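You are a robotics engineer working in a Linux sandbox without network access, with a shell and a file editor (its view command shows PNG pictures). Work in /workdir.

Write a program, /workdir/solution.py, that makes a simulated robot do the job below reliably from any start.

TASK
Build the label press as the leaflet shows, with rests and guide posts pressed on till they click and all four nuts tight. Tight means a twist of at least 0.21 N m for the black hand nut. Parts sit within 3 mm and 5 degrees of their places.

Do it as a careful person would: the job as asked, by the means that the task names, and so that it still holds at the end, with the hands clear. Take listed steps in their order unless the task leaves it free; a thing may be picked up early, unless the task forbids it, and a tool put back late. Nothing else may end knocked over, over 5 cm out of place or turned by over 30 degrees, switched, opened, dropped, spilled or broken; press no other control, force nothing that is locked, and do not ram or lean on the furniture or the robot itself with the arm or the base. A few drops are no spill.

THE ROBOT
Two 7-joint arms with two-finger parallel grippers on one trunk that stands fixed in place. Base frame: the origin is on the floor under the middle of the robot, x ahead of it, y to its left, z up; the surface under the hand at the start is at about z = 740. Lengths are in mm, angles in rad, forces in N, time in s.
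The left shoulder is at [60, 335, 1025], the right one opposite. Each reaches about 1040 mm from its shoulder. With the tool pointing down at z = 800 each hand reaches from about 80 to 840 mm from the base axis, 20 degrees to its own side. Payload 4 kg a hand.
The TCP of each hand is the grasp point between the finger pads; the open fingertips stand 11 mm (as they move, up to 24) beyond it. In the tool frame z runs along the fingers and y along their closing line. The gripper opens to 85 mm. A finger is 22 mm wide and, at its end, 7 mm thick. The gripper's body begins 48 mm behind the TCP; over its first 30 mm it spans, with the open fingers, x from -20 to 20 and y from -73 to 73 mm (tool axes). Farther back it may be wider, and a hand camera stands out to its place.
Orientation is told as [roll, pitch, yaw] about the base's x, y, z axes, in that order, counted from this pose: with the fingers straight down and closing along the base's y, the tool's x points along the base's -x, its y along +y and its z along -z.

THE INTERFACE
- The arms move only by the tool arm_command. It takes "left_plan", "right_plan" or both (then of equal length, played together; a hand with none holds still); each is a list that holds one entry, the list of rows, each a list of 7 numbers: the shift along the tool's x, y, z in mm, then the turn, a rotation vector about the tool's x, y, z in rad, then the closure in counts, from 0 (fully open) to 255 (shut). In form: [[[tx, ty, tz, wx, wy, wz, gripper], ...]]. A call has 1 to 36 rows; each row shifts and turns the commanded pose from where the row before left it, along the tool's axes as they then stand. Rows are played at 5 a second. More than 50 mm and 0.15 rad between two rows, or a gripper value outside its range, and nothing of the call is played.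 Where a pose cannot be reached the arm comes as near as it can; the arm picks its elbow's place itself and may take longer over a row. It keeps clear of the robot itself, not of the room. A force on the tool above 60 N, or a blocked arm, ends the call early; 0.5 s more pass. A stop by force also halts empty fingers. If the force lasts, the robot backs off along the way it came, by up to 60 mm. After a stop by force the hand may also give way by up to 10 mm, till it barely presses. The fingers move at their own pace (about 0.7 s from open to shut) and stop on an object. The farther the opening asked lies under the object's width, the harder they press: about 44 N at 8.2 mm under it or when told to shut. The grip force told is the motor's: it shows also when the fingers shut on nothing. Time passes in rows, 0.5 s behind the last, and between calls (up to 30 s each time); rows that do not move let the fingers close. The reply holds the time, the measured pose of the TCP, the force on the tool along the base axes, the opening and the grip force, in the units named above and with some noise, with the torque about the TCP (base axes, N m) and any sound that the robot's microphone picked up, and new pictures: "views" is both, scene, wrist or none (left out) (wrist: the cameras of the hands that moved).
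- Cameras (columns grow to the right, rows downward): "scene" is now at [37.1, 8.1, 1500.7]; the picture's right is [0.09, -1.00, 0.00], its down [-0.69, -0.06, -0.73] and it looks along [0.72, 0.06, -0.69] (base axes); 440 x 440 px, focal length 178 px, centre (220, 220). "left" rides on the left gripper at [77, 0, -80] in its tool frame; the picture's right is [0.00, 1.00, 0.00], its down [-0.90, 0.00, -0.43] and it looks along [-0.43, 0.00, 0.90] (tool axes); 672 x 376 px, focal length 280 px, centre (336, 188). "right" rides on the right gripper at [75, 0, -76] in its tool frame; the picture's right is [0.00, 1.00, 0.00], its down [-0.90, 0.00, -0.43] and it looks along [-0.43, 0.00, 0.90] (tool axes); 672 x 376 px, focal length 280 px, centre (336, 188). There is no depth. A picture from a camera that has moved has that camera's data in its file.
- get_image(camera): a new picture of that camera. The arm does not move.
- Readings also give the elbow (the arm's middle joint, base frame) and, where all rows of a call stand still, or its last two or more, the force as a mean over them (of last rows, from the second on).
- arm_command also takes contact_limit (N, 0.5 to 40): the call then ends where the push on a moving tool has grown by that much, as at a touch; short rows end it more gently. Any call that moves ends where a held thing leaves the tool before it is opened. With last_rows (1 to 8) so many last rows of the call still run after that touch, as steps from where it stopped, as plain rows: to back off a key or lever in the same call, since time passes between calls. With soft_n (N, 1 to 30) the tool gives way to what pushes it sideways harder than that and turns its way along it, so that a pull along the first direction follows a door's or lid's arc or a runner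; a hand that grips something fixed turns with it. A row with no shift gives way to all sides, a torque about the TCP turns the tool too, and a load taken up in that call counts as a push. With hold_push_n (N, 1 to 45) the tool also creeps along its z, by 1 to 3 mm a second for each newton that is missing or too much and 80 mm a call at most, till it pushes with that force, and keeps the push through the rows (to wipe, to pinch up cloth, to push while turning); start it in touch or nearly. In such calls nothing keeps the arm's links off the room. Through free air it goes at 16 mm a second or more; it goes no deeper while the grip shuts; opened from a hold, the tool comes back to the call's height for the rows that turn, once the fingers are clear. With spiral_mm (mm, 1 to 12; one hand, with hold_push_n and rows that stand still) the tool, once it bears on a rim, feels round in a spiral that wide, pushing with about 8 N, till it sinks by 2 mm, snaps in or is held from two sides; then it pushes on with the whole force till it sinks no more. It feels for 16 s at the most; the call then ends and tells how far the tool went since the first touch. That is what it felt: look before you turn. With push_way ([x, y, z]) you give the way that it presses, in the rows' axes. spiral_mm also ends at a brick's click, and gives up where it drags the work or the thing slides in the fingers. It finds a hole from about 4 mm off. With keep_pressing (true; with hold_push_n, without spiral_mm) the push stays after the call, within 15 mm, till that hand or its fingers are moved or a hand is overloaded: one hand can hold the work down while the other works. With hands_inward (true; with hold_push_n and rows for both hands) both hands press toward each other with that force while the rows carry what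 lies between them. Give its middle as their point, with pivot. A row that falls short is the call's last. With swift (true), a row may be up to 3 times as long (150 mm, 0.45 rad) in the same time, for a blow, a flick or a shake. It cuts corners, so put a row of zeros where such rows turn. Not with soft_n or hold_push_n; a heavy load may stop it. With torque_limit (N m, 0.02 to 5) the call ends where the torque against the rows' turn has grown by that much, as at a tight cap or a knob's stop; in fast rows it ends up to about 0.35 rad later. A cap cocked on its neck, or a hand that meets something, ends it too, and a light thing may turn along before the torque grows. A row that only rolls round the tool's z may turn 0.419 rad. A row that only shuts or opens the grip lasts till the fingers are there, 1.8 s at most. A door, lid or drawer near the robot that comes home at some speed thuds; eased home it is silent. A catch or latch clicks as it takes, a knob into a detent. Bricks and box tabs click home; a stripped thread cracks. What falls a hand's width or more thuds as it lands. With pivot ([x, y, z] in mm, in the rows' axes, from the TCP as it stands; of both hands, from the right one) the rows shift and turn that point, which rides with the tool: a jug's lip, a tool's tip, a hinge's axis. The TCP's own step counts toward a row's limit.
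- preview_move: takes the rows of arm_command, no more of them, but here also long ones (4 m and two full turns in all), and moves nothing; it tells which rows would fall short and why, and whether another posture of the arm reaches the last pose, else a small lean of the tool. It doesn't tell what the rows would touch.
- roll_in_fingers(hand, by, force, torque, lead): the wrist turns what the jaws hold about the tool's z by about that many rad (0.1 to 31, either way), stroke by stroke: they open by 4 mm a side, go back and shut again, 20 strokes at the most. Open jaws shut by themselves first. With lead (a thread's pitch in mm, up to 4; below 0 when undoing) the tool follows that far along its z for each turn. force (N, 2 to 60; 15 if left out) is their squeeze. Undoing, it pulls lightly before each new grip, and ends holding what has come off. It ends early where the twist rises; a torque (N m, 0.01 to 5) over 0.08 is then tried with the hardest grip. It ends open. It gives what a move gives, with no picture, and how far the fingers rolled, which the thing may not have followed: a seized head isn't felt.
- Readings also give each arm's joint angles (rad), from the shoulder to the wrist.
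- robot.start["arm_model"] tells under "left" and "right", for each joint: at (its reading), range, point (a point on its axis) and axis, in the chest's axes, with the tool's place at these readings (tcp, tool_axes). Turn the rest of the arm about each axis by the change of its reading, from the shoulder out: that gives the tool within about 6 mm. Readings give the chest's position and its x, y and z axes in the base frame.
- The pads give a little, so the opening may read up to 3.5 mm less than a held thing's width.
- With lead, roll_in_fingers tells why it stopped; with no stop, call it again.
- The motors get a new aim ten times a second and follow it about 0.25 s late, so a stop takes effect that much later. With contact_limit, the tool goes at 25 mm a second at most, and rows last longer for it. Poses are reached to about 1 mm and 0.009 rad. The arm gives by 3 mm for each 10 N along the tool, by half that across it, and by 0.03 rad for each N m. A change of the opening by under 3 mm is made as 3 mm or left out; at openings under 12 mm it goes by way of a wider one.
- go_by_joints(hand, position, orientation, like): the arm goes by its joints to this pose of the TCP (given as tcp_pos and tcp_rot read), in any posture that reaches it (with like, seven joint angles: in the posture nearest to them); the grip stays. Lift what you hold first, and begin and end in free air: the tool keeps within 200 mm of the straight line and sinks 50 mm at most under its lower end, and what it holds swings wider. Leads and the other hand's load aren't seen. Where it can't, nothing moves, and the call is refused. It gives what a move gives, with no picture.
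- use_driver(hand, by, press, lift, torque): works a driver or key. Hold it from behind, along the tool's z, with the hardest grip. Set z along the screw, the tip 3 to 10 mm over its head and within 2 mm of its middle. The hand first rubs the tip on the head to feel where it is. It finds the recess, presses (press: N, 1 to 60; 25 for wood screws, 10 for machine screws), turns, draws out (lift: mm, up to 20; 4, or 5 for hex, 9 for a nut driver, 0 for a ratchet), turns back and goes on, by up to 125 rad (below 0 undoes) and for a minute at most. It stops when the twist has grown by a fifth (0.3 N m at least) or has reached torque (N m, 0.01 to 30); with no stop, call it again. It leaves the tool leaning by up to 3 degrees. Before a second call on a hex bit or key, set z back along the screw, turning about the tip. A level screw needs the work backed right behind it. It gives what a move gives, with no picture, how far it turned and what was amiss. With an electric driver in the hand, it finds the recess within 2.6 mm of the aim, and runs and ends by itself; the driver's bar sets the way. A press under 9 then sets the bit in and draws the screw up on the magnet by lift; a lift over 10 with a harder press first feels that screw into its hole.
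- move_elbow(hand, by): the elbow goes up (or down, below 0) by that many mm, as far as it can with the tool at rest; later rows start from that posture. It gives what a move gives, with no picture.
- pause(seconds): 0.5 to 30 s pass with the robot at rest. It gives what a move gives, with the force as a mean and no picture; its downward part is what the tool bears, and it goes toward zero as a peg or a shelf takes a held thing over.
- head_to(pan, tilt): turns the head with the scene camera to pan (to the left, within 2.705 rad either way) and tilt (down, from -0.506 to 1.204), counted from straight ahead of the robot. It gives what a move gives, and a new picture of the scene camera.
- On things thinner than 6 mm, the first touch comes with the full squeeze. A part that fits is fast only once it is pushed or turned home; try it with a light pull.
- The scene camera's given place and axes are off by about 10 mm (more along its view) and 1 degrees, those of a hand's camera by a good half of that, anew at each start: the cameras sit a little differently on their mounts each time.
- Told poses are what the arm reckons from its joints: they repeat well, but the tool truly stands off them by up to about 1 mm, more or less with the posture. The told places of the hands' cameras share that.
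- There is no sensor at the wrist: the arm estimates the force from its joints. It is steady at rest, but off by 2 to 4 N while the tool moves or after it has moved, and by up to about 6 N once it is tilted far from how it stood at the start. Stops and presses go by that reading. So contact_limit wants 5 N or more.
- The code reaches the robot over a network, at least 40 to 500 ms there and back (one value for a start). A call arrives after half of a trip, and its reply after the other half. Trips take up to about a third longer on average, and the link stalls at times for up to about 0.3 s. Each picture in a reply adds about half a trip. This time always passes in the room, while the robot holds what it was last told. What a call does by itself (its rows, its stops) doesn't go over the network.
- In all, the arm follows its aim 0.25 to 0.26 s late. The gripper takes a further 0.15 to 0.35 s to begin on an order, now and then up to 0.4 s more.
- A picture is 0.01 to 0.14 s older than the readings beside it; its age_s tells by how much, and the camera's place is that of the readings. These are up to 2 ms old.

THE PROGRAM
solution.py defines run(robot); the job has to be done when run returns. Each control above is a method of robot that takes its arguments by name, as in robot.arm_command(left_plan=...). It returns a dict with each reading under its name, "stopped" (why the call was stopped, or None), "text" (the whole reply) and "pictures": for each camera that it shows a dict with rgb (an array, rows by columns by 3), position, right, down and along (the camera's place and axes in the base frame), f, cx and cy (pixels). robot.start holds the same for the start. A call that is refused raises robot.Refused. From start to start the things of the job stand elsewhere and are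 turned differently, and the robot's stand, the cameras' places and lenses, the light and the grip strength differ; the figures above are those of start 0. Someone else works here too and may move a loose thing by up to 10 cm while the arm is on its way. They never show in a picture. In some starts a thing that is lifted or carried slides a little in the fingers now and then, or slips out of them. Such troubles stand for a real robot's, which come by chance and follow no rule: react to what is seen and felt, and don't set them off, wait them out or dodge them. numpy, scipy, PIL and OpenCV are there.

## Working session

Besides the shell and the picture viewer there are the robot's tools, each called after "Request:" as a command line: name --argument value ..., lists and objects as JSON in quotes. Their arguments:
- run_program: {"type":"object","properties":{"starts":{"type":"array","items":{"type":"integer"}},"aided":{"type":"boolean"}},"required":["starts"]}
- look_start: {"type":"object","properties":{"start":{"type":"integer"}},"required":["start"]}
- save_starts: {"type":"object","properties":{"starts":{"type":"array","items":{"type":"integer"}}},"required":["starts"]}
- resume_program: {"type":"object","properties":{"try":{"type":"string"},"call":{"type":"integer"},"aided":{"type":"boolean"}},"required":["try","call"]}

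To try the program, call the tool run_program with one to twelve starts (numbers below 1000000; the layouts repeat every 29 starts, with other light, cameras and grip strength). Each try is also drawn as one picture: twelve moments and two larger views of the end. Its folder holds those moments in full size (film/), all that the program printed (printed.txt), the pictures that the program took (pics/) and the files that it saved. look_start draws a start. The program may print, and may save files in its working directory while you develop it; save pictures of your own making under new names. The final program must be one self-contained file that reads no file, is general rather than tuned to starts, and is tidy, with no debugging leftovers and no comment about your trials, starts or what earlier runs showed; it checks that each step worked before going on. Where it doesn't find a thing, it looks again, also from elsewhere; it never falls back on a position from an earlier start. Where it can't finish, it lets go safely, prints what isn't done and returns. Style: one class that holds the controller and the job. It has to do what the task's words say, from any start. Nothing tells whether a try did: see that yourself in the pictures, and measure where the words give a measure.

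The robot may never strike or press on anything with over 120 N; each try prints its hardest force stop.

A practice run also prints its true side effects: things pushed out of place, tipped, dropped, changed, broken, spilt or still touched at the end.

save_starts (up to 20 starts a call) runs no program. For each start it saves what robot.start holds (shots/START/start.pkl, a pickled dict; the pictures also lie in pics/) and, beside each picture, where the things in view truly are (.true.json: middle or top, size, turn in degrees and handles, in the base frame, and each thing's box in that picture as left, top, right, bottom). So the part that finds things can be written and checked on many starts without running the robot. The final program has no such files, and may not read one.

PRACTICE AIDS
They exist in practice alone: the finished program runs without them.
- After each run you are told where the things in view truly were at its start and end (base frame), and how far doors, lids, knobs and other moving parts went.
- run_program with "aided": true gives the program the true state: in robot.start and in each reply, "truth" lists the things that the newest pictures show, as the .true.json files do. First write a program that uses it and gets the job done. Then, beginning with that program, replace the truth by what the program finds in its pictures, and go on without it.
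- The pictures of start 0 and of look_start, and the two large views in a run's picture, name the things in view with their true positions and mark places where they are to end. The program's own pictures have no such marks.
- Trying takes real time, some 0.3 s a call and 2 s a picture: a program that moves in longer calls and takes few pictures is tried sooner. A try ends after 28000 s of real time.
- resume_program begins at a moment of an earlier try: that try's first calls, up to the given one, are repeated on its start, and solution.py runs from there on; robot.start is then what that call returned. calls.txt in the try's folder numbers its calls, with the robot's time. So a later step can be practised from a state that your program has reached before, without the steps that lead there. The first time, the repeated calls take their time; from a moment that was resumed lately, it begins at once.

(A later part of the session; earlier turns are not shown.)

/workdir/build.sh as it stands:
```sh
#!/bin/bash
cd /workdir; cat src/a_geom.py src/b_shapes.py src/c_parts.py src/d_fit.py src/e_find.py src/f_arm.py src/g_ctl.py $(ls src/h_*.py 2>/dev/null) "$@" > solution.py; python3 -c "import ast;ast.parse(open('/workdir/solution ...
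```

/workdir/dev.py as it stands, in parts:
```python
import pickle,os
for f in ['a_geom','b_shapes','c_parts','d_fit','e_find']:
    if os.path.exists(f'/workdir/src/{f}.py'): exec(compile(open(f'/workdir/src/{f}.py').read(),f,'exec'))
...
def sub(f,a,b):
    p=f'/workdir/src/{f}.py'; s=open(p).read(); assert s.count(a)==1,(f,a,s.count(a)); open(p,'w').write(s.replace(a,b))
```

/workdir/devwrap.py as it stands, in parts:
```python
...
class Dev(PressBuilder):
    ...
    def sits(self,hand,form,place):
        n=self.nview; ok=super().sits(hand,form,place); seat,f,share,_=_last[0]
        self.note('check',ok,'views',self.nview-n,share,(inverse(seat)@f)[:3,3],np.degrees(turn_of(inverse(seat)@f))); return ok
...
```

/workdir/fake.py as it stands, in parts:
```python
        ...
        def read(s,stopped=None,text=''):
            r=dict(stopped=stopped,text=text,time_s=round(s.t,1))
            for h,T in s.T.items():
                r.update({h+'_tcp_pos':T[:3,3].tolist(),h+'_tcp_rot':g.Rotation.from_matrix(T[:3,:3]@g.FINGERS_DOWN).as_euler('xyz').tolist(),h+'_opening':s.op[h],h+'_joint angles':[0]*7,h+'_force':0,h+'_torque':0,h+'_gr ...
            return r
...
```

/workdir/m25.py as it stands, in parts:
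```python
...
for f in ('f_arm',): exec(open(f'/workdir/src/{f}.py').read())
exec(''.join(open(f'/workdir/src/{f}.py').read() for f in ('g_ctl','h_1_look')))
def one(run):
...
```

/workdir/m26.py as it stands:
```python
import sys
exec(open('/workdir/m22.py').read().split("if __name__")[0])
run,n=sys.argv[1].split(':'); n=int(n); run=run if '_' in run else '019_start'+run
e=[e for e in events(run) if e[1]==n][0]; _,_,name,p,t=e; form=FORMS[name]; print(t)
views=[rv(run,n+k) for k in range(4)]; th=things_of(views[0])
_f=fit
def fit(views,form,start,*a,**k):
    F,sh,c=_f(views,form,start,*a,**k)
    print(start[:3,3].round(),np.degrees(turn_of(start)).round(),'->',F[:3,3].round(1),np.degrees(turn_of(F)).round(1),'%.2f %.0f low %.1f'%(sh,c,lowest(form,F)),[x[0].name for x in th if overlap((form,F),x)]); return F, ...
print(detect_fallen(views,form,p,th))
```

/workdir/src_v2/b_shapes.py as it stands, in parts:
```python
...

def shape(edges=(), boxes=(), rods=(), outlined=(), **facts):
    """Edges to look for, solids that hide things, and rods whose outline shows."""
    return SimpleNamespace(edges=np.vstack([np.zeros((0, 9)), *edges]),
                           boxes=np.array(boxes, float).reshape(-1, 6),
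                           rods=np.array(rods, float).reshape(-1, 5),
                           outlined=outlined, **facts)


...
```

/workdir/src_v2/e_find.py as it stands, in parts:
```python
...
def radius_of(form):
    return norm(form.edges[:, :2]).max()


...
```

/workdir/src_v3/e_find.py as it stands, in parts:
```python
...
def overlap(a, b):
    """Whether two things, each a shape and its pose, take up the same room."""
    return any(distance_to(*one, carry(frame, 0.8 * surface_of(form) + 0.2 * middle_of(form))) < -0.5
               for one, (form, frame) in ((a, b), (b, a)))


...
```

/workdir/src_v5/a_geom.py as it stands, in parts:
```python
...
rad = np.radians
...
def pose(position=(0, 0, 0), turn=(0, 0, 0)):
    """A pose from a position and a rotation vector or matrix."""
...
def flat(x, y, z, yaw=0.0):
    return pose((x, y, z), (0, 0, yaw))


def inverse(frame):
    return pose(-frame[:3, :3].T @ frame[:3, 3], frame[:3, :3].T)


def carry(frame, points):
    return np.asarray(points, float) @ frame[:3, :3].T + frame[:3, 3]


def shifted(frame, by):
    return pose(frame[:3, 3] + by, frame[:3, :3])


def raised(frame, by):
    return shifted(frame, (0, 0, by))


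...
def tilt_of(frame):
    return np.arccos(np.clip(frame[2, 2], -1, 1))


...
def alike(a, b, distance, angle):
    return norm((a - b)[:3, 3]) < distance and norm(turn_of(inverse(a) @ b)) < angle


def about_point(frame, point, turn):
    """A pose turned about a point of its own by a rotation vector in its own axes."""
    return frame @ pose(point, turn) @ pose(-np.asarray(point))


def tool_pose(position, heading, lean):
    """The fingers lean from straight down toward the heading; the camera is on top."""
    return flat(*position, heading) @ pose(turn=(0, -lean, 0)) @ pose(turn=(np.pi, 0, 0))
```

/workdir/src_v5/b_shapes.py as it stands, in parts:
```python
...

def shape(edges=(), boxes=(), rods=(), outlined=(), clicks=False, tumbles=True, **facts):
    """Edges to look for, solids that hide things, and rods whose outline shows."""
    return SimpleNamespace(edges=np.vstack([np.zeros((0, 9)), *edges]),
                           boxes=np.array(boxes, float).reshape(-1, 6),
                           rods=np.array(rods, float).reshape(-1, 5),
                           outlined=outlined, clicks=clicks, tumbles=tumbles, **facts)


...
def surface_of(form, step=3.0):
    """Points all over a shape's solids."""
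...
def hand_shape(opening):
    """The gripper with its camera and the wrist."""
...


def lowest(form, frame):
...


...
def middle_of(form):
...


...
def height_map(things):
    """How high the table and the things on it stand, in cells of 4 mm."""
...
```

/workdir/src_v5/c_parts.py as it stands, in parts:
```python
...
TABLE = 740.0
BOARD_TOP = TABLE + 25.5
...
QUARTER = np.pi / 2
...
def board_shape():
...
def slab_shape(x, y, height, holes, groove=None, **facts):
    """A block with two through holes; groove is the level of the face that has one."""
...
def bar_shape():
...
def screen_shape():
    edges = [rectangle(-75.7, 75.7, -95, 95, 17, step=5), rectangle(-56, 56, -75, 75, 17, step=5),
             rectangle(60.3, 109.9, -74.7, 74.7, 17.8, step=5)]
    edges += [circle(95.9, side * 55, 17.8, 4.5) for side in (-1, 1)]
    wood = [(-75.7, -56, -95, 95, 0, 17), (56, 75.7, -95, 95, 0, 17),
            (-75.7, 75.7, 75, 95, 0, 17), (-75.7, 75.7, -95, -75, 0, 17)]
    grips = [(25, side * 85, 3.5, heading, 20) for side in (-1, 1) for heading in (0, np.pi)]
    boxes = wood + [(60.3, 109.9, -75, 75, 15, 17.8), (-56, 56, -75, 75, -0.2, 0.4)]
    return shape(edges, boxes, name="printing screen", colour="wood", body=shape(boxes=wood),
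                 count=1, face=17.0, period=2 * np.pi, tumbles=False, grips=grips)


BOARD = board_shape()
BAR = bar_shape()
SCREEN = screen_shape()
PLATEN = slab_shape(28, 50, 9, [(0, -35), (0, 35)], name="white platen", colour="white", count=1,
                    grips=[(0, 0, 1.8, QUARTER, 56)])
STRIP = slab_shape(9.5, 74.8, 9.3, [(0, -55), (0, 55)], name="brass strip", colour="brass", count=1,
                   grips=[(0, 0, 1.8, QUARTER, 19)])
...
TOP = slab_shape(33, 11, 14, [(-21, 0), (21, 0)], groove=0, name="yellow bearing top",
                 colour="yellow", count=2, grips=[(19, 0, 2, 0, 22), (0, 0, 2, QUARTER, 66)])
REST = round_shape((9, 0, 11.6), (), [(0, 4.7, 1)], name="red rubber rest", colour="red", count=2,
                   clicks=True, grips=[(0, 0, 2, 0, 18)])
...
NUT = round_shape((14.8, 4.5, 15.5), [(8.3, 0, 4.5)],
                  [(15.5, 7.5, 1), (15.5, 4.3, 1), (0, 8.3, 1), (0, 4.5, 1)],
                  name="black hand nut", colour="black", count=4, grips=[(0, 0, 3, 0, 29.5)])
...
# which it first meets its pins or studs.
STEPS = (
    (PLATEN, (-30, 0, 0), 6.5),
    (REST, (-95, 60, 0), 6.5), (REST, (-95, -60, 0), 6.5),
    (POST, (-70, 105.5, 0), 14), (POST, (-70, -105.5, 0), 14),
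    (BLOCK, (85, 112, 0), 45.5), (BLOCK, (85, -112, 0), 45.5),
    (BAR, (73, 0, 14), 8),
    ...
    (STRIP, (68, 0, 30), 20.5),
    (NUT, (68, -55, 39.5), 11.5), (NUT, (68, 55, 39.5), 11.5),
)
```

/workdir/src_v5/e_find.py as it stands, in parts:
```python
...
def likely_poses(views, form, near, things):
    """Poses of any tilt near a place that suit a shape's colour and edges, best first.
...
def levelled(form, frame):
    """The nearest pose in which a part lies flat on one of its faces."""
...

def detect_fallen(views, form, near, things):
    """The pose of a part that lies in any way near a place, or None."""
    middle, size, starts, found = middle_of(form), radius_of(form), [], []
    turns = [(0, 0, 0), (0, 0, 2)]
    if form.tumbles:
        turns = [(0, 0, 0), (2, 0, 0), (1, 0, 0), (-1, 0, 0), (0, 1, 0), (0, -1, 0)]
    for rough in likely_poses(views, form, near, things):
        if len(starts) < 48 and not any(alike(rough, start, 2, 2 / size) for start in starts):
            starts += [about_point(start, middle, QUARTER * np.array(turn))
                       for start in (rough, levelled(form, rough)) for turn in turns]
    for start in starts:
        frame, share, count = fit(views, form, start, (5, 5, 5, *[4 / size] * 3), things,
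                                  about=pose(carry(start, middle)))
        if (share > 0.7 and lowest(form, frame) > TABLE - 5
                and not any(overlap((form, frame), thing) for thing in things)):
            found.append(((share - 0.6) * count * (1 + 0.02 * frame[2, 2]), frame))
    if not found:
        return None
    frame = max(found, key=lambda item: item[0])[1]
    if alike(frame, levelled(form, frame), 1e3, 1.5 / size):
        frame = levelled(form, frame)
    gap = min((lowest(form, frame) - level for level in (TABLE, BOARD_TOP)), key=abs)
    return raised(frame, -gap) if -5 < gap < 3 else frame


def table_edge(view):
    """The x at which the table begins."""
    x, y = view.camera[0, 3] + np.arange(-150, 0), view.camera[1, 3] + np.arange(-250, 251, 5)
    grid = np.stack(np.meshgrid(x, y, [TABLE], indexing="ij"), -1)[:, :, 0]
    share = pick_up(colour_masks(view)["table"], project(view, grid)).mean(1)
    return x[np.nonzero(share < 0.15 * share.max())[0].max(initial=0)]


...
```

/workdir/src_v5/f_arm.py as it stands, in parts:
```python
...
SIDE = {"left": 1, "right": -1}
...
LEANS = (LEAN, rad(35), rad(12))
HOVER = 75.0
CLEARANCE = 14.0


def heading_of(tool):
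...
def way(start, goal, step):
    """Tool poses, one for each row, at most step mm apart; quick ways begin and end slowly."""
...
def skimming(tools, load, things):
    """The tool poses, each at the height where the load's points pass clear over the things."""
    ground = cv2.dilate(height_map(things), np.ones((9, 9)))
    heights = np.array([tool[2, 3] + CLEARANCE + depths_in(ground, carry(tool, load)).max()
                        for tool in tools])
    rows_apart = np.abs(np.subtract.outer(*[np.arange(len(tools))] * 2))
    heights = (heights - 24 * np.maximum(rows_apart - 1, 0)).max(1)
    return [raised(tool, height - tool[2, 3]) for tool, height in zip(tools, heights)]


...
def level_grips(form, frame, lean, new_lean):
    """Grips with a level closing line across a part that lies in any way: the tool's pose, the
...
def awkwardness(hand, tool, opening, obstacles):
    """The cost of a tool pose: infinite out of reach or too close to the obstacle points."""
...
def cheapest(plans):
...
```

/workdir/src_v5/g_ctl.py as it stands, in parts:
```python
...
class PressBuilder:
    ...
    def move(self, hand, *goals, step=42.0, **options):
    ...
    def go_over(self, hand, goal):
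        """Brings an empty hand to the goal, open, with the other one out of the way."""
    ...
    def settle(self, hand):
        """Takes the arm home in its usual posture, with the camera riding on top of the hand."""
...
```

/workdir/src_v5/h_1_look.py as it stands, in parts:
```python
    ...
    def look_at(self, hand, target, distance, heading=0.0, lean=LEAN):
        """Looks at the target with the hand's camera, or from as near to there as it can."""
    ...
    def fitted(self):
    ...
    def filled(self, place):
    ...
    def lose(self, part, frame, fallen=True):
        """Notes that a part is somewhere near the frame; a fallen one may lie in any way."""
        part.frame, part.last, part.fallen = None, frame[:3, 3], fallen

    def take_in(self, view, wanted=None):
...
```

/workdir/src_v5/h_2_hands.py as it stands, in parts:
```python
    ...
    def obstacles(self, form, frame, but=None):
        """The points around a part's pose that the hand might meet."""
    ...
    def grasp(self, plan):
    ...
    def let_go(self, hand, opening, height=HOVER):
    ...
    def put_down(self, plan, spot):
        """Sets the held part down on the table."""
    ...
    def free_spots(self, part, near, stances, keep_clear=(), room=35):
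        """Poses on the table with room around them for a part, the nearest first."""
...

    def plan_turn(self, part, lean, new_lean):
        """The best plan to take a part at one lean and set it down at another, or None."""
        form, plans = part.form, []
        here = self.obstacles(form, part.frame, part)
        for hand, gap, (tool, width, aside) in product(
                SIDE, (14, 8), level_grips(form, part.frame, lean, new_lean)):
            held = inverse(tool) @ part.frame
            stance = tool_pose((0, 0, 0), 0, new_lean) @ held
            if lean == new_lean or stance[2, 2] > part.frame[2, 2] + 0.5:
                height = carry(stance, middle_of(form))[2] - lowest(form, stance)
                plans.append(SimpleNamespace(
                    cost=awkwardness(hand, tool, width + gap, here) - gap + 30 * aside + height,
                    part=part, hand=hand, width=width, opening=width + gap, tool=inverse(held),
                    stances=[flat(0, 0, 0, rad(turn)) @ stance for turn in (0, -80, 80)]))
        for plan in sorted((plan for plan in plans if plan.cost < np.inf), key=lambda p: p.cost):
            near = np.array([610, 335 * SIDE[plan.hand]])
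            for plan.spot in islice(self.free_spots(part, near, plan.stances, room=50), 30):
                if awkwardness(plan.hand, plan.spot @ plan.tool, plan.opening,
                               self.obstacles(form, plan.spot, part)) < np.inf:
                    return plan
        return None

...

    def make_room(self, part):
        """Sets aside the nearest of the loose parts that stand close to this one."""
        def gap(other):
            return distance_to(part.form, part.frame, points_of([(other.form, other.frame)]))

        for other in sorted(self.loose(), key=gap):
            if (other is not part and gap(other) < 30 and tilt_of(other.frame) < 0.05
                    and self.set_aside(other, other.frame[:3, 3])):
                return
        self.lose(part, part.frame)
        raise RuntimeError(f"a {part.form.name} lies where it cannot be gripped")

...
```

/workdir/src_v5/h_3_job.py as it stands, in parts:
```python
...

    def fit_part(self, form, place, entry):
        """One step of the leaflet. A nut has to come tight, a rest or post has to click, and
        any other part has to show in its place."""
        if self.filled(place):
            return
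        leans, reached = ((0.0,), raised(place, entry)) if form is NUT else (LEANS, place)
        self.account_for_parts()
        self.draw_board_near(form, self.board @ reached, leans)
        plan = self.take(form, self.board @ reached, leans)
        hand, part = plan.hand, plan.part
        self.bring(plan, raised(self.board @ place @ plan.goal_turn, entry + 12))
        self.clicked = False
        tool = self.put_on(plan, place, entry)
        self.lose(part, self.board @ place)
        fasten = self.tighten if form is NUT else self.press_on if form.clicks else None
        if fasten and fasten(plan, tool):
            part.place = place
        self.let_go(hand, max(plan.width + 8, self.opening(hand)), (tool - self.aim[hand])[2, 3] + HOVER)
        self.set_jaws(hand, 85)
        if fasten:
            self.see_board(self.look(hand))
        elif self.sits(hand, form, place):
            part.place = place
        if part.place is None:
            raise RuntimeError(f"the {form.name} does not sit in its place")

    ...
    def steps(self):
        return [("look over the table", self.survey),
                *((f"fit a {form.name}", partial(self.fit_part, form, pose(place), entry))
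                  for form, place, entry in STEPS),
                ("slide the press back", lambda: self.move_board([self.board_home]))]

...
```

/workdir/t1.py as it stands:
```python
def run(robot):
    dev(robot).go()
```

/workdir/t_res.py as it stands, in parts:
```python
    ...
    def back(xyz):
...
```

```bash
cd /workdir && cat > /tmp/ed1.py <<'EOF'
from dev import sub
# clearance over things
sub('f_arm','''CLEARANCE = 14.0
''','''CLEARANCE = 14.0
SAG = 12.0                           # by how much a carried part may droop in the fingers
''')
sub('f_arm','''    ground = cv2.dilate(height_map(things), np.ones((9, 9)))
''','''    ground = cv2.dilate(height_map(things), np.ones((9, 9)))
    ground[ground > TABLE] += SAG
''')
# covered parts are looked at again
sub('b_shapes','''def shape(edges=(), boxes=(), rods=(), outlined=(), clicks=False, tumbles=True, **facts):
    """Edges to look for, solids that hide things, and rods whose outline shows."""
    return SimpleNamespace(edges=np.vstack([np.zeros((0, 9)), *edges]),
                           boxes=np.array(boxes, float).reshape(-1, 6),
                           rods=np.array(rods, float).reshape(-1, 5),
                           outlined=outlined, clicks=clicks, tumbles=tumbles, **facts)
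''','''def shape(edges=(), boxes=(), rods=(), outlined=(), **facts):
    """Edges to look for, solids that hide things, and rods whose outline shows."""
    return SimpleNamespace(edges=np.vstack([np.zeros((0, 9)), *edges]),
                           boxes=np.array(boxes, float).reshape(-1, 6),
                           rods=np.array(rods, float).reshape(-1, 5), outlined=outlined,
                           **{"clicks": False, "tumbles": True, "covers": None, **facts})
''')
sub('c_parts','''count=1, face=17.0, period=2 * np.pi, tumbles=False, grips=grips)


BOARD = board_shape()
BAR = bar_shape()
SCREEN = screen_shape()
PLATEN = slab_shape(28, 50, 9, [(0, -35), (0, 35)], name="white platen", colour="white", count=1,
                    grips=[(0, 0, 1.8, QUARTER, 56)])
''','''count=1, face=17.0, period=2 * np.pi, tumbles=False, covers=PLATEN, grips=grips)


BOARD = board_shape()
BAR = bar_shape()
PLATEN = slab_shape(28, 50, 9, [(0, -35), (0, 35)], name="white platen", colour="white", count=1,
                    grips=[(0, 0, 1.8, QUARTER, 56)])
SCREEN = screen_shape()
''')
sub('c_parts','''                 colour="yellow", count=2, grips=[(19, 0, 2, 0, 22), (0, 0, 2, QUARTER, 66)])
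''','''                 colour="yellow", count=2, covers=BAR,
                 grips=[(19, 0, 2, 0, 22), (0, 0, 2, QUARTER, 66)])
''')
sub('h_3_job','''    def fit_part(self, form, place, entry):
''','''    def check_again(self, form, place, entry):
        """Makes sure that a part which merely lies in its place is still there, or puts it back."""
        for part in self.fitted():
            if part.form is form:
                self.look_at("left", (self.board @ place)[:3, 3], 220)
                self.lose(part, self.board @ place)
                if self.sits("left", form, place):
                    part.place = place
        self.fit_part(form, place, entry)

    def fit_part(self, form, place, entry):
''')
sub('h_3_job','''        if self.filled(place):
            return
        leans,''','''        if self.filled(place):
            return
        if form.covers and not any(part.form is form for part in self.fitted()):
            self.check_again(*next(step for step in STEPS if step[0] is form.covers))
        leans,''')
sub('h_3_job','''                *((f"fit a {form.name}", partial(self.fit_part, form, pose(place), entry))
                  for form, place, entry in STEPS),
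''','''                *((f"fit a {step[0].name}", partial(self.fit_part, *step)) for step in STEPS),
''')
sub('c_parts','''STEPS = (
''','''STEPS = [(form, pose(place), entry) for form, place, entry in (
''')
sub('c_parts','''(NUT, (68, 55, 39.5), 11.5),
)
''','''(NUT, (68, 55, 39.5), 11.5),
)]
''')
sub('h_1_look','''        part.frame, part.last, part.fallen = None, frame[:3, 3], fallen
''','''        part.frame, part.place, part.last, part.fallen = None, None, frame[:3, 3], fallen
''')
# turning fallen parts
s=open('src/h_2_hands.py').read()
a=s.index('    def plan_turn'); b=s.index('    def make_room')
s=s[:a]+'''    def turning_grips(self, part, frame, lean, new_lean):
        """Plans to take a part at one lean that make it more upright at another, if it differs."""
        form, here = part.form, self.obstacles(part.form, frame, part)
        for hand, gap, (tool, width, aside) in product(
                SIDE, (14, 8), level_grips(form, frame, lean, new_lean)):
            held = inverse(tool) @ frame
            stance = tool_pose((0, 0, 0), 0, new_lean) @ held
            useful = lean == new_lean or stance[2, 2] > frame[2, 2] + 0.5
            cost = awkwardness(hand, tool, width + gap, here) if useful else np.inf
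            if cost < np.inf:
                height = carry(stance, middle_of(form))[2] - lowest(form, stance)
                yield SimpleNamespace(
                    cost=cost - gap + 30 * aside + height,
                    part=part, hand=hand, width=width, opening=width + gap, tool=inverse(held),
                    stances=[flat(0, 0, 0, rad(turn)) @ stance for turn in (0, -80, 80)])

    def plan_turn(self, part, lean, new_lean):
        """The best plan to take a part at one lean and set it down at another, or None.
        A spot is preferred at which the part is upright or can be turned further."""
        def promising(spot):
            spot = levelled(part.form, spot)
            return tilt_of(spot) < 0.05 or any(
                any(self.turning_grips(part, spot, *leans)) for leans in QUARTER_TURNS)

        for plan in sorted(self.turning_grips(part, part.frame, lean, new_lean),
                           key=lambda plan: plan.cost):
            near = np.array([610, 335 * SIDE[plan.hand]])
            spots = [spot for spot in islice(self.free_spots(part, near, plan.stances, room=50), 30)
                     if awkwardness(plan.hand, spot @ plan.tool, plan.opening,
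                                    self.obstacles(part.form, spot, part)) < np.inf]
            if spots:
                plan.spot = next(filter(promising, spots), spots[0])
                return plan
        return None

    def stand_up(self, part):
        """Gives a part a quarter turn toward upright. If it leans or lies too awkwardly for
        that, just lays it down in the open, or else takes a neighbour out of the way."""
        plan = None
        if alike(part.frame, levelled(part.form, part.frame), 1, 0.01):
            plan = cheapest(self.plan_turn(part, *leans) for leans in QUARTER_TURNS)
        plan = plan or cheapest(self.plan_turn(part, lean, lean) for lean in (*LEANS, rad(50), 0))
        if not plan:
            return self.make_room(part)
        self.go_over(plan.hand, raised(part.frame @ plan.tool, HOVER))
        if self.grasp(plan):
            self.put_down(plan, plan.spot)
            self.lose(part, plan.spot)
            if plan.width < 12 and abs(plan.spot[2, 2]) < 0.5:
                self.lay_flat(plan)
        self.settle(plan.hand)

    def lay_flat(self, plan):
        """Nudges a thin part that has been set down on its edge over onto its face."""
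        hand, tool = plan.hand, plan.spot @ plan.tool
        top = carry(plan.spot, surface_of(plan.part.form))[:, 2].max()
        tool = raised(tool, top - 6 - lowest(hand_shape(round(plan.opening)), tool))
        away = tool[:3, 1] * np.sign(tool[:2, 1] @ (1, 0.5 * SIDE[hand]))
        self.move(hand, tool, shifted(tool, away * (15 + (top - TABLE) / 2)), contact_limit=15)
        self.let_go(hand, plan.opening)

'''+s[b:]
open('src/h_2_hands.py','w').write(s)
sub('f_arm','''HOVER = 75.0
''','''QUARTER_TURNS = rad([(-25, 65), (65, -25)])
HOVER = 75.0
''')
EOF
python3 - <<'EOF'
import sys; sys.path.insert(0,'/workdir')
exec(open('/tmp/ed1.py').read())
EOF
./build.sh devwrap.py t1.py && python3 fake.py 3 '(1,)' '(0,1.57,0)' v 2>&1 | head -30; OMP_NUM_THREADS=1 python3 m26.py 021_start118:118 | cut -c1-150 | head -60
```

```text
=== step 1 fit a white platen after call 35 t 0
pick white platen <566.9 247.9 740.0 | 0.0 -0.0 171.6> right cost 9.88 w 56 72 hd 82 lean 35
picked True
TROUBLE step 1 RuntimeError('the white platen slipped out of the fingers')
TROUBLE step 1 RuntimeError('the white platen slipped out of the fingers')
clear_hands
stand_up white platen <650.6 121.2 793.5 | 0.0 90.0 178.5>
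put_down white platen <610.0 -350.0 768.0 | 0.0 90.0 10.0> right w 9.04 tool <613.0 -340.9 786.2 | 180.0 -25.0 -80.0>
stand_up white platen <610.0 -350.0 768.0 | 0.0 90.0 10.0>
put_down white platen <585.0 275.0 768.0 | -0.0 90.0 10.0> left w 9.04 tool <586.8 290.9 780.9 | 180.0 -50.0 -80.0>
stand_up white platen <585.0 275.0 768.0 | -0.0 90.0 10.0>
put_down white platen <610.0 -350.0 768.0 | 0.0 90.0 -170.0> right w 9.04 tool <602.9 -335.6 780.9 | 180.0 -50.0 -80.0>
stand_up white platen <610.0 -350.0 768.0 | 0.0 90.0 -170.0>
put_down white platen <585.0 250.0 768.0 | 0.0 90.0 -10.0> left w 9.04 tool <586.8 234.1 780.9 | 180.0 -50.0 80.0>
stand_up white platen <585.0 250.0 768.0 | 0.0 90.0 -10.0>
put_down white platen <610.0 -350.0 768.0 | 0.0 90.0 -170.0> right w 9.04 tool <604.1 -342.4 786.2 | 180.0 -25.0 -80.0>
stand_up white platen <610.0 -350.0 768.0 | 0.0 90.0 -170.0>
put_down white platen <585.0 250.0 768.0 | 0.0 90.0 -10.0> left w 9.04 tool <586.8 234.1 780.9 | 180.0 -50.0 80.0>
stand_up white platen <585.0 250.0 768.0 | 0.0 90.0 -10.0>
put_down white platen <610.0 -350.0 768.0 | 0.0 90.0 -170.0> right w 9.04 tool <604.1 -342.4 786.2 | 180.0 -25.0 -80.0>
stand_up white platen <610.0 -350.0 768.0 | 0.0 90.0 -170.0>
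put_down white platen <585.0 250.0 768.0 | 0.0 90.0 -10.0> left w 9.04 tool <586.8 234.1 780.9 | 180.0 -50.0 80.0>
stand_up white platen <585.0 250.0 768.0 | 0.0 90.0 -10.0>
put_down white platen <610.0 -350.0 768.0 | 0.0 90.0 -170.0> right w 9.04 tool <604.1 -342.4 786.2 | 180.0 -25.0 -80.0>
stand_up white platen <610.0 -350.0 768.0 | 0.0 90.0 -170.0>
put_down white platen <585.0 250.0 768.0 | 0.0 90.0 -10.0> left w 9.04 tool <586.8 234.1 780.9 | 180.0 -50.0 80.0>
stand_up white platen <585.0 250.0 768.0 | 0.0 90.0 -10.0>
put_down white platen <610.0 -350.0 768.0 | 0.0 90.0 -170.0> right w 9.04 tool <604.1 -342.4 786.2 | 180.0 -25.0 -80.0>
stand_up white platen <610.0 -350.0 768.0 | 0.0 90.0 -170.0>
put_down white platen <585.0 250.0 768.0 | 0.0 90.0 -10.0> left w 9.04 tool <586.8 234.1 780.9 | 180.0 -50.0 80.0>
{'name': 'black hand nut', 'centre': [642.0, -350.0, 754.0], 'size': [30.0, 30.0, 16.0], 'yaw': 90.0, 'tilt': 90, 'foot_top_z': [733.0, 776.0]}
[ 638. -349.  753.] [65. 51. 87.] -> [ 636.9 -349.3  752.5] [70.  55.8 84.8] 0.63 460 low 738.9 []
[ 658. -349.  758.] [-70. -88.  51.] -> [ 657.3 -349.   756.6] [-66.5 -85.5  55. ] 0.57 482 low 738.9 []
[ 645. -351.  765.] [122. 125.  33.] -> [ 644.4 -350.3  762.4] [120.4 121.   26.5] 0.43 371 low 743.0 []
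[ 651. -346.  746.] [ -3. -24.  90.] -> [ 652.3 -347.2  745. ] [-10.8 -23.3  88.5] 0.43 409 low 741.7 []
[ 649. -358.  753.] [-19. 104. 132.] -> [ 649.7 -357.7  752.7] [-21.4 103.6 133.5] 0.35 480 low 739.4 []
[ 647. -339.  758.] [103. -13.  15.] -> [ 647.5 -337.1  761.1] [116.2 -13.4  13.8] 0.44 444 low 740.9 []
[ 638. -349.  755.] [79. 62. 79.] -> [ 636.9 -349.3  752.2] [70.6 56.5 84.8] 0.68 460 low 738.4 []
[ 658. -349.  755.] [-60. -75.  59.] -> [ 657.4 -348.8  755.8] [-65.5 -85.5  55.8] 0.58 476 low 738.3 []
[ 648. -351.  765.] [-121. -119.  -14.] -> [ 648.3 -350.6  762.7] [-125.5 -123.   -12.7] 0.44 369 low 745.1 []
[ 648. -346.  746.] [ 11. -11.  89.] -> [ 649.9 -347.4  745.4] [  2.1 -10.2  88.5] 0.45 404 low 744.0 []
[ 648. -358.  753.] [  1. 111. 141.] -> [ 648.7 -358.2  751.9] [  0.2 105.5 145.4] 0.42 479 low 739.3 []
[ 648. -339.  758.] [104.  -1.  -1.] -> [ 647.8 -337.1  761.1] [116.5   2.1   2.9] 0.42 440 low 741.0 []
[ 639. -350.  751.] [72. 44. 95.] -> [ 636.9 -349.4  751.9] [77.9 51.  93.3] 0.67 460 low 738.1 []
[ 658. -351.  757.] [-61. -93.  43.] -> [ 657.4 -348.9  756.2] [-56.6 -90.1  47.7] 0.57 476 low 738.6 []
[ 646. -355.  763.] [-118. -121.  -45.] -> [ 645.9 -354.6  765. ] [-115.4 -120.5  -42.1] 0.37 390 low 744.2 []
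[ 651. -346.  745.] [  6. -33.  89.] -> [ 650.5 -343.   748.5] [ 19.7 -46.   89.5] 0.43 434 low 741.2 []
[ 650. -360.  750.] [-20.  90. 141.] -> [ 650.4 -361.3  748.4] [-27.2 102.4 135.1] 0.43 481 low 735.2 []
[ 648. -342.  758.] [114. -13.  16.] -> [ 648.6 -341.3  755.6] [101.3 -12.1  17.4] 0.38 446 low 738.0 []
[ 639. -350.  754.] [88. 53. 86.] -> [ 640.2 -349.2  756.2] [87.3 54.1 86.8] 0.53 440 low 741.5 []
[ 659. -351.  754.] [-52. -78.  49.] -> [ 657.4 -349.9  754.4] [-57.9 -85.6  44.6] 0.54 475 low 737.3 []
[ 648. -355.  763.] [-116. -111.  -26.] -> [ 647.5 -355.1  763.4] [-117.3 -110.   -35.6] 0.34 388 low 742.7 []
[ 649. -346.  745.] [ 19. -20.  86.] -> [ 651.2 -344.9  745.5] [ 15.3 -33.3  82.6] 0.36 430 low 740.9 []
[ 648. -360.  750.] [  2.  95. 150.] -> [ 647.7 -361.   745. ] [ -2.  100.9 148.9] 0.45 470 low 732.9 []
[ 649. -342.  758.] [115.  -2.  -1.] -> [ 649.9 -342.9  755.8] [114.7  -2.2  -1.3] 0.41 441 low 735.9 []
[ 639. -350.  752.] [51. 60. 68.] -> [ 636.9 -349.3  752.3] [54.6 65.5 66.6] 0.68 456 low 738.6 []
[ 658. -350.  757.] [-90. -75.  66.] -> [ 657.3 -348.9  756.3] [-85.4 -73.3  70.6] 0.57 478 low 738.7 []
[ 645. -348.  764.] [116. 112.   7.] -> [ 644.6 -348.8  762.1] [115.9 115.1  18.1] 0.44 379 low 742.5 []
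[ 651. -351.  745.] [-21.  -6.  87.] -> [ 652.1 -348.8  744.8] [-14.9 -18.   89.3] 0.44 408 low 741.9 []
[ 648. -360.  756.] [-16. 127. 107.] -> [ 647.2 -359.1  758.9] [ -8.6 126.3 100.2] 0.32 446 low 741.4 []
[ 649. -340.  753.] [ 80. -14.  12.] -> [ 649.5 -340.8  751.3] [ 78.4 -11.6  13.8] 0.39 480 low 737.7 []
[ 638. -350.  754.] [62. 73. 62.] -> [ 636.9 -349.3  751.6] [56.  67.2 65.9] 0.63 462 low 737.7 []
[ 658. -350.  754.] [-76. -64.  76.] -> [ 657.5 -348.7  755.5] [-84.7 -73.6  71.3] 0.58 476 low 737.9 []
[ 648. -348.  764.] [123. 122. -10.] -> [ 648.3 -348.2  762.5] [123.5 123.2  -3.5] 0.39 377 low 745.6 []
[ 648. -351.  745.] [-8.  8. 89.] -> [ 649.9 -348.9  744.8] [-4.4 -4.9 90.1] 0.43 410 low 743.9 []
[ 648. -360.  756.] [  0. 137. 116.] -> [ 647.4 -359.2  758.1] [  6.6 138.3 106.9] 0.29 447 low 739.9 []
[ 648. -340.  753.] [80. -0. -0.] -> [ 649.1 -340.6  751. ] [78.9  1.2  0.9] 0.37 483 low 737.3 []
[ 639. -349.  750.] [104.  -0. 143.] -> [ 638.6 -349.5  754.1] [109.5   5.4 142.3] 0.52 489 low 741.0 []
[ 658. -349.  756.] [  -4. -108.   -0.] -> [ 657.4 -348.8  755.9] [  -1.  -101.5    3. ] 0.58 478 low 738.3 []
[ 648. -359.  754.] [-63. -83. -83.] -> [ 648.7 -357.5  753.7] [-61.  -79.9 -85. ] 0.41 494 low 739.0 []
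[ 649. -339.  753.] [ 57. -82.  81.] -> [ 649.5 -340.8  751.2] [ 52.8 -72.3  88. ] 0.39 482 low 737.6 []
[ 652. -350.  744.] [-28.   3. 176.] -> [ 650.8 -348.8  743.4] [-23.3  -2.8 176.8] 0.44 404 low 741.3 []
[ 646. -349.  763.] [176.  -4.  28.] -> [ 644.6 -349.1  762. ] [-176.7    2.8  -29.7] 0.45 378 low 742.5 []
[ 639. -349.  753.] [125.  -0. 125.] -> [ 640.2 -349.1  756.2] [125.9   1.4 126.3] 0.52 441 low 741.4 []
[ 659. -350.  753.] [ -3. -90.  -0.] -> [ 657.4 -350.   754.2] [ -5.2 -98.9  -2. ] 0.53 474 low 737.2 []
[ 649. -359.  754.] [-72. -70. -70.] -> [ 648.6 -357.6  754.2] [-70.5 -66.6 -72.4] 0.43 503 low 739.6 []
[ 649. -339.  753.] [ 66. -69.  69.] -> [ 649.5 -340.8  751.3] [ 61.  -61.1  73.6] 0.37 483 low 737.7 []
[ 649. -349.  743.] [  0.   3. 178.] -> [ 649.6 -347.7  744. ] [ -6.   -8.7 177.6] 0.44 406 low 743.0 []
[ 649. -349.  763.] [178.  -3.  -0.] -> [ 648.5 -349.4  761.2] [-179.    -6.9   -3.4] 0.46 371 low 745.1 []
None
```

```bash
cd /workdir && cat > /tmp/ed2.py <<'EOF'
s=open('src/e_find.py').read()
a=s.index('def detect_fallen'); b=s.index('def table_edge')
s=s[:a]+'''def grounded(form, frame):
    """The pose set onto the table or the board, if it is nearly there."""
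    gap = min((lowest(form, frame) - level for level in (TABLE, BOARD_TOP)), key=abs)
    return raised(frame, -gap) if -5 < gap < 3 else frame


def detect_fallen(views, form, near, things):
    """The pose of a part that lies in any way near a place, or None."""
    middle, size, starts = middle_of(form), radius_of(form), []

    def tried(start):
        frame, share, count = fit(views, form, start, (5, 5, 5, *[4 / size] * 3), things,
                                  about=pose(carry(start, middle)))
        if lowest(form, frame) < TABLE - 5 or any(overlap((form, frame), it) for it in things):
            share = 0
        return (share > 0.7, (share - 0.6) * count * (1 + 0.02 * frame[2, 2])), frame

    turns = [(0, 0, 0), (0, 0, 2)]
    if form.tumbles:
        turns = [(0, 0, 0), (2, 0, 0), (1, 0, 0), (-1, 0, 0), (0, 1, 0), (0, -1, 0)]
    for rough in likely_poses(views, form, near, things):
        if len(starts) < 48 and not any(alike(rough, start, 2, 2 / size) for start in starts):
            starts += [about_point(start, middle, QUARTER * np.array(turn))
                       for start in (rough, levelled(form, rough)) for turn in turns]
    if not starts:
        return None
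    best = max(map(tried, starts), key=lambda item: item[0])
    starts = [grounded(form, levelled(form, best[1])) @ pose(shift)
              for shift in 2.5 * np.vstack([np.eye(3), -np.eye(3), np.zeros(3)])]
    (found, _), frame = max(best, *map(tried, starts), key=lambda item: item[0])
    if alike(frame, levelled(form, frame), 1e3, 1.5 / size):
        frame = levelled(form, frame)
    return grounded(form, frame) if found else None


'''+s[b:]
open('src/e_find.py','w').write(s)
EOF
python3 /tmp/ed2.py; for n in 118; do OMP_NUM_THREADS=1 python3 m26.py 021_start118:$n | cut -c1-150 | tail -12; done; OMP_NUM_THREADS=1 timeout 550 python3 m22.py '021*' . all
```

```text
[ 649. -349.  763.] [178.  -3.  -0.] -> [ 648.5 -349.4  761.2] [-179.    -6.9   -3.4] 0.46 371 low 745.1 []
[ 637. -347.  755.] [79. 63. 80.] -> [ 635.2 -349.1  754.2] [79.6 62.8 78.9] 0.82 443 low 739.3 []
[ 637. -350.  757.] [79. 63. 80.] -> [ 635.2 -349.1  754.2] [79.6 62.8 78.9] 0.82 444 low 739.3 []
[ 639. -349.  755.] [79. 63. 80.] -> [ 640.2 -349.2  756.5] [79.1 61.2 78.5] 0.53 441 low 741.8 []
[ 637. -352.  754.] [79. 63. 80.] -> [ 635.2 -349.1  754.2] [79.6 62.8 78.9] 0.83 444 low 739.3 []
[ 637. -349.  752.] [79. 63. 80.] -> [ 635.2 -349.1  754.2] [79.6 62.8 78.9] 0.83 444 low 739.3 []
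[ 634. -349.  755.] [79. 63. 80.] -> [ 635.2 -349.1  754.2] [79.6 62.8 78.9] 0.82 444 low 739.3 []
[ 637. -349.  755.] [79. 63. 80.] -> [ 635.2 -349.1  754.2] [79.6 62.8 78.9] 0.82 444 low 739.3 []
[[  -0.      0.      1.    635.15]
 [   0.97   -0.23    0.   -349.13]
 [   0.23    0.97    0.    754.73]
 [   0.      0.      0.      1.  ]]
ok  021_start118 v26 rest   true ([670.0, -29.0, 775.0], 29) got [670. -29. 775.] tilt 28 share 0.90 4s
ok  021_start118 v32 rest   true ([612.0, 324.0, 746.0], 0) got [612. 325. 746.] tilt 0 share 0.79 4s
ok  021_start118 v42 post   true None None 5s
ok  021_start118 v46 post   true ([719.0, 128.0, 782.0], 0) got [720. 128. 780.] tilt 0 share 0.79 5s
ok  021_start118 v56 post   true ([688.0, -81.0, 782.0], 0) got [689. -80. 780.] tilt 0 share 0.85 5s
ok  021_start118 v73 block  true ([807.0, -169.0, 750.0], 0) got [ 808. -168.  750.] tilt 0 share 0.82 5s
ok  021_start118 v83 bar    true ([826.0, -262.0, 765.0], 22) got [ 827. -261.  765.] tilt 21 share 0.90 7s
ok  021_start118 v93 top    true ([732.0, -195.0, 747.0], 0) got [ 732. -195.  747.] tilt 0 share 0.90 5s
BAD 021_start118 v106 nut    true None got [ 695. -169.  750.] tilt 21 share 0.62 6s
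ok  021_start118 v112 nut    true ([640.0, -376.0, 748.0], 180) got [ 641. -375.  748.] tilt 180 share 0.90 5s
ok  021_start118 v118 nut    true ([642.0, -350.0, 754.0], 90) got [ 643. -349.  755.] tilt 90 share 0.80 6s
ok  021_start118 v134 nut    true None None 5s
ok  021_start118 v140 nut    true None None 5s
ok  021_start118 v160 nut    true ([641.0, -351.0, 754.0], 90) got [ 642. -350.  755.] tilt 90 share 0.80 6s
ok  021_start119 v20 platen true ([676.0, 80.0, 778.0], 8) got [676.  81. 777.] tilt 8 share 0.94 5s
ok  021_start119 v26 platen true ([611.0, 473.0, 745.0], 0) got [611. 473. 744.] tilt 0 share 0.99 5s
ok  021_start119 v39 rest   true ([552.0, 301.0, 746.0], 180) got [551. 302. 746.] tilt 180 share 0.91 4s
ok  021_start119 v45 rest   true ([617.0, 324.0, 749.0], 90) got [616. 325. 749.] tilt 90 share 0.81 4s
ok  021_start119 v51 rest   true ([611.0, 324.0, 746.0], 0) got [610. 325. 746.] tilt 0 share 0.94 4s
ok  021_start119 v65 post   true ([677.0, -80.0, 790.0], 14) got [677. -82. 789.] tilt 14 share 0.86 5s
ok  021_start119 v71 post   true ([613.0, -324.0, 755.0], 0) got [ 613. -325.  755.] tilt 0 share 0.72 5s
ok  021_start119 v99 top    true ([716.0, -277.0, 747.0], 0) got [ 715. -278.  747.] tilt 0 share 0.95 5s
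ok  021_start119 v110 top    true ([721.0, -203.0, 747.0], 0) got [ 721. -205.  747.] tilt 0 share 0.78 5s
ok  021_start119 v139 nut    true ([685.0, 202.0, 748.0], 0) got [685. 204. 748.] tilt 0 share 0.98 5s
ok  021_start120 v20 platen true ([770.0, 20.0, 778.0], 0) got [770.  21. 779.] tilt 0 share 0.95 5s
ok  021_start120 v33 rest   true ([587.0, 205.0, 746.0], 0) got [587. 206. 746.] tilt 0 share 0.92 4s
ok  021_start120 v43 post   true ([742.0, 131.0, 782.0], 0) got [742. 132. 780.] tilt 0 share 0.76 6s
ok  021_start120 v55 strip  true ([624.0, 94.0, 745.0], 0) got [624.  95. 745.] tilt 0 share 0.99 5s
ok  021_start120 v76 top    true ([795.0, -38.0, 751.0], 90) got [795. -38. 751.] tilt 90 share 0.94 5s
ok  021_start120 v82 top    true ([635.0, -331.0, 751.0], 90) got [ 635. -331.  751.] tilt 90 share 0.99 5s
ok  021_start120 v88 top    true ([635.0, -300.0, 747.0], 0) got [ 635. -300.  747.] tilt 0 share 0.93 5s
ok  021_start120 v101 nut    true None None 6s
ok  021_start120 v105 nut    true None None 5s
ok  021_start120 v109 nut    true ([693.0, -208.0, 748.0], 180) got [ 692. -208.  748.] tilt 180 share 0.95 5s
ok  021_start120 v115 nut    true ([628.0, -337.0, 755.0], 90) got [ 627. -337.  755.] tilt 90 share 0.88 6s
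ok  021_start120 v121 nut    true ([635.0, -325.0, 748.0], 0) got [ 635. -325.  748.] tilt 0 share 1.00 6s
ok  021_start120 v133 nut    true ([714.0, 112.0, 815.0], 0) got [715. 113. 815.] tilt 0 share 0.91 6s
ok  021_start120 v146 strip  true ([675.0, 1.0, 801.0], 0) got [675.   1. 800.] tilt 2 share 0.89 5s
ok  021_start120 v199 nut    true None None 5s
ok  021_start120 v213 nut    true ([911.0, 12.0, 748.0], 180) got [911.  13. 748.] tilt 180 share 0.90 4s
ok  021_start120 v219 nut    true ([603.0, 315.0, 755.0], 90) got [603. 316. 755.] tilt 90 share 0.72 6s
ok  021_start120 v225 nut    true ([612.0, 326.0, 748.0], 0) got [612. 327. 748.] tilt 0 share 0.96 5s
ok  021_start121 v23 rest   true ([632.0, 277.0, 746.0], 0) got [632. 278. 746.] tilt 0 share 0.84 4s
ok  021_start121 v47 block  true ([722.0, -44.0, 776.0], 0) got [723. -45. 776.] tilt 0 share 0.95 5s
ok  021_start121 v56 block  true ([809.0, 27.0, 750.0], 0) got [810.  27. 750.] tilt 0 share 0.85 5s
ok  021_start121 v66 block  true ([717.0, -151.0, 750.0], 0) got [ 718. -152.  750.] tilt 0 share 0.96 5s
ok  021_start121 v76 bar    true ([751.0, -85.0, 759.0], 0) got [752. -86. 759.] tilt 1 share 0.79 7s
ok  021_start121 v90 top    true ([702.0, -197.0, 747.0], 0) got [ 703. -198.  747.] tilt 0 share 0.99 5s
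ok  021_start122 v28 platen true ([585.0, 21.0, 768.0], 90) got [586.  21. 768.] tilt 90 share 0.95 5s
ok  021_start122 v36 platen true None None 5s
ok  021_start122 v43 platen true None None 6s
ok  021_start122 v60 platen true ([615.0, 426.0, 768.0], 90) got [616. 426. 768.] tilt 90 share 0.91 5s
ok  021_start122 v72 platen true ([605.0, 424.0, 768.0], 90) got [606. 424. 768.] tilt 90 share 0.94 5s
ok  021_start123 v32 rest   true ([599.0, 145.0, 749.0], 90) got [599. 144. 749.] tilt 90 share 0.88 4s
ok  021_start123 v38 rest   true ([610.0, 331.0, 749.0], 90) got [610. 330. 749.] tilt 90 share 0.91 4s
ok  021_start123 v44 rest   true ([610.0, 325.0, 746.0], 0) got [610. 324. 746.] tilt 0 share 0.94 4s
ok  021_start123 v60 post   true ([674.0, -1.0, 781.0], 0) got [674.  -0. 780.] tilt 0 share 0.94 5s
ok  021_start123 v94 block  true ([709.0, 31.0, 776.0], 0) got [709.  30. 776.] tilt 0 share 0.99 5s
ok  021_start123 v121 nut    true None None 6s
ok  021_start123 v125 nut    true ([705.0, 202.0, 748.0], 0) got [705. 201. 748.] tilt 0 share 0.97 6s
ok  021_start123 v138 strip  true ([586.0, 215.0, 745.0], 0) got [586. 214. 745.] tilt 0 share 0.99 5s
ok  021_start123 v148 nut    true ([598.0, -221.0, 748.0], 0) got [ 598. -221.  748.] tilt 0 share 0.92 5s
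ok  021_start124 v20 platen true ([632.0, 239.0, 745.0], 0) got [631. 239. 744.] tilt 0 share 0.97 5s
ok  021_start124 v26 platen true ([567.0, 271.0, 745.0], 0) got [567. 271. 744.] tilt 0 share 0.99 5s
ok  021_start124 v36 rest   true ([646.0, 35.0, 775.0], 23) got [645.  35. 774.] tilt 22 share 0.79 4s
ok  021_start124 v42 rest   true ([585.0, -351.0, 746.0], 0) got [ 585. -352.  746.] tilt 0 share 0.72 4s
ok  021_start124 v52 rest   true ([595.0, -312.0, 746.0], 0) got [ 595. -313.  746.] tilt 0 share 0.75 4s
ok  021_start124 v65 post   true ([640.0, 152.0, 755.0], 0) got [639. 152. 755.] tilt 0 share 0.72 5s
ok  021_start124 v90 bar    true ([849.0, -280.0, 759.0], 0) got [ 849. -281.  759.] tilt 1 share 0.62 7s
ok  021_start124 v108 nut    true None None 5s
ok  021_start124 v112 nut    true ([715.0, -166.0, 748.0], 180) got [ 715. -167.  748.] tilt 180 share 0.93 5s
ok  021_start124 v118 nut    true ([571.0, -360.0, 755.0], 90) got [ 571. -361.  755.] tilt 90 share 0.78 6s
ok  021_start124 v124 nut    true ([611.0, -375.0, 748.0], 0) got [ 611. -375.  748.] tilt 0 share 0.96 5s
ok  021_start124 v136 nut    true ([679.0, 171.0, 748.0], 0) got [678. 171. 748.] tilt 0 share 0.97 5s
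ok  021_start124 v150 strip  true ([676.0, -1.0, 801.0], 0) got [675.  -1. 800.] tilt 0 share 0.79 5s
ok  021_start124 v163 strip  true ([686.0, -325.0, 745.0], 0) got [ 686. -326.  745.] tilt 0 share 0.96 5s
ok  021_start124 v170 strip  true ([697.0, -271.0, 745.0], 0) got [ 696. -272.  745.] tilt 0 share 0.98 5s
BAD 021_start124 v185 nut    true None got [680.  49. 818.] tilt 51 share 0.77 6s
ok  021_start124 v196 nut    true ([619.0, 330.0, 755.0], 90) got [618. 330. 755.] tilt 90 share 0.76 6s
ok  021_start124 v202 nut    true ([611.0, 323.0, 748.0], 0) got [610. 324. 748.] tilt 0 share 0.97 6s
ok  021_start125 v23 rest   true ([657.0, 226.0, 746.0], 0) got [656. 225. 746.] tilt 0 share 0.92 4s
ok  021_start125 v39 post   true ([619.0, 42.0, 750.0], 90) got [619.  41. 749.] tilt 90 share 0.77 5s
ok  021_start125 v45 post   true ([611.0, 325.0, 755.0], 0) got [611. 324. 755.] tilt 0 share 0.85 5s
ok  021_start125 v61 block  true ([695.0, 112.0, 776.0], 0) got [694. 111. 776.] tilt 0 share 0.96 5s
ok  021_start125 v81 top    true ([810.0, -21.0, 747.0], 0) got [810. -21. 747.] tilt 0 share 0.95 5s
ok  021_start125 v104 top    true ([712.0, -125.0, 747.0], 0) got [ 711. -125.  747.] tilt 0 share 0.96 5s
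84 of 86 min share [0.62, 0.72, 0.72, 0.72, 0.72, 0.75, 0.76, 0.76]
```

```bash
cd /workdir && ./build.sh devwrap.py t1.py && for s in 0 3 7; do python3 fake.py $s 2>&1 | tail -5; done; grep -n "closely" runs/021_start118/log.txt | sed -n 9,10p | cut -c1-200; grep -n "closely" runs/021_start124/log.txt | grep "views 185" | cut -c1-200; ./build.sh devwrap.py t_slip.py; (OMP_NUM_THREADS=1 nohup python3 m22.py '0[12][09]*' > /tmp/m22_all.txt 2>&1 &)
```

```text
          ~~~~^^^^^^^^^^^^^^^^^^^^^^^^^^^^^^^^^^^^^^^^^^^^^^^^^^^^^^^^^^^^^^^^^^^^^^^^^^^^^^^^^^^^
  File "/workdir/fake.py", line 7, in make
    D=pickle.load(open(f'/workdir/runs/016_start{start}/state_2.pkl','rb'))
                  ~~~~^^^^^^^^^^^^^^^^^^^^^^^^^^^^^^^^^^^^^^^^^^^^^^^^^^^^
FileNotFoundError: [Errno 2] No such file or directory: '/workdir/runs/016_start0/state_2.pkl'
  close -0.0 ['play', 'bring', 'fit_part', 'go', 'attempt'] 0 29 [ 754. -457.  772.]
The press is built.
calls 359 t 532.00
cpu 34 carries 21
The press is built.
calls 343 t 494.20
cpu 30 carries 20
695:closely black hand nut [709.5 -85.5 750. ] views 106 -> <694.1 -171.2 743.0 | -17.7 -12.1 -56.2> cpu 4.57
725:closely black hand nut [ 640.5 -375.   750. ] views 112 -> <640.6 -375.2 755.5 | 180.0 0.0 165.6> cpu 4.62
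1225:closely black hand nut [640.5 118.5 750. ] views 185 -> <676.8 54.0 813.1 | 50.5 3.7 27.5> cpu 4.65
```

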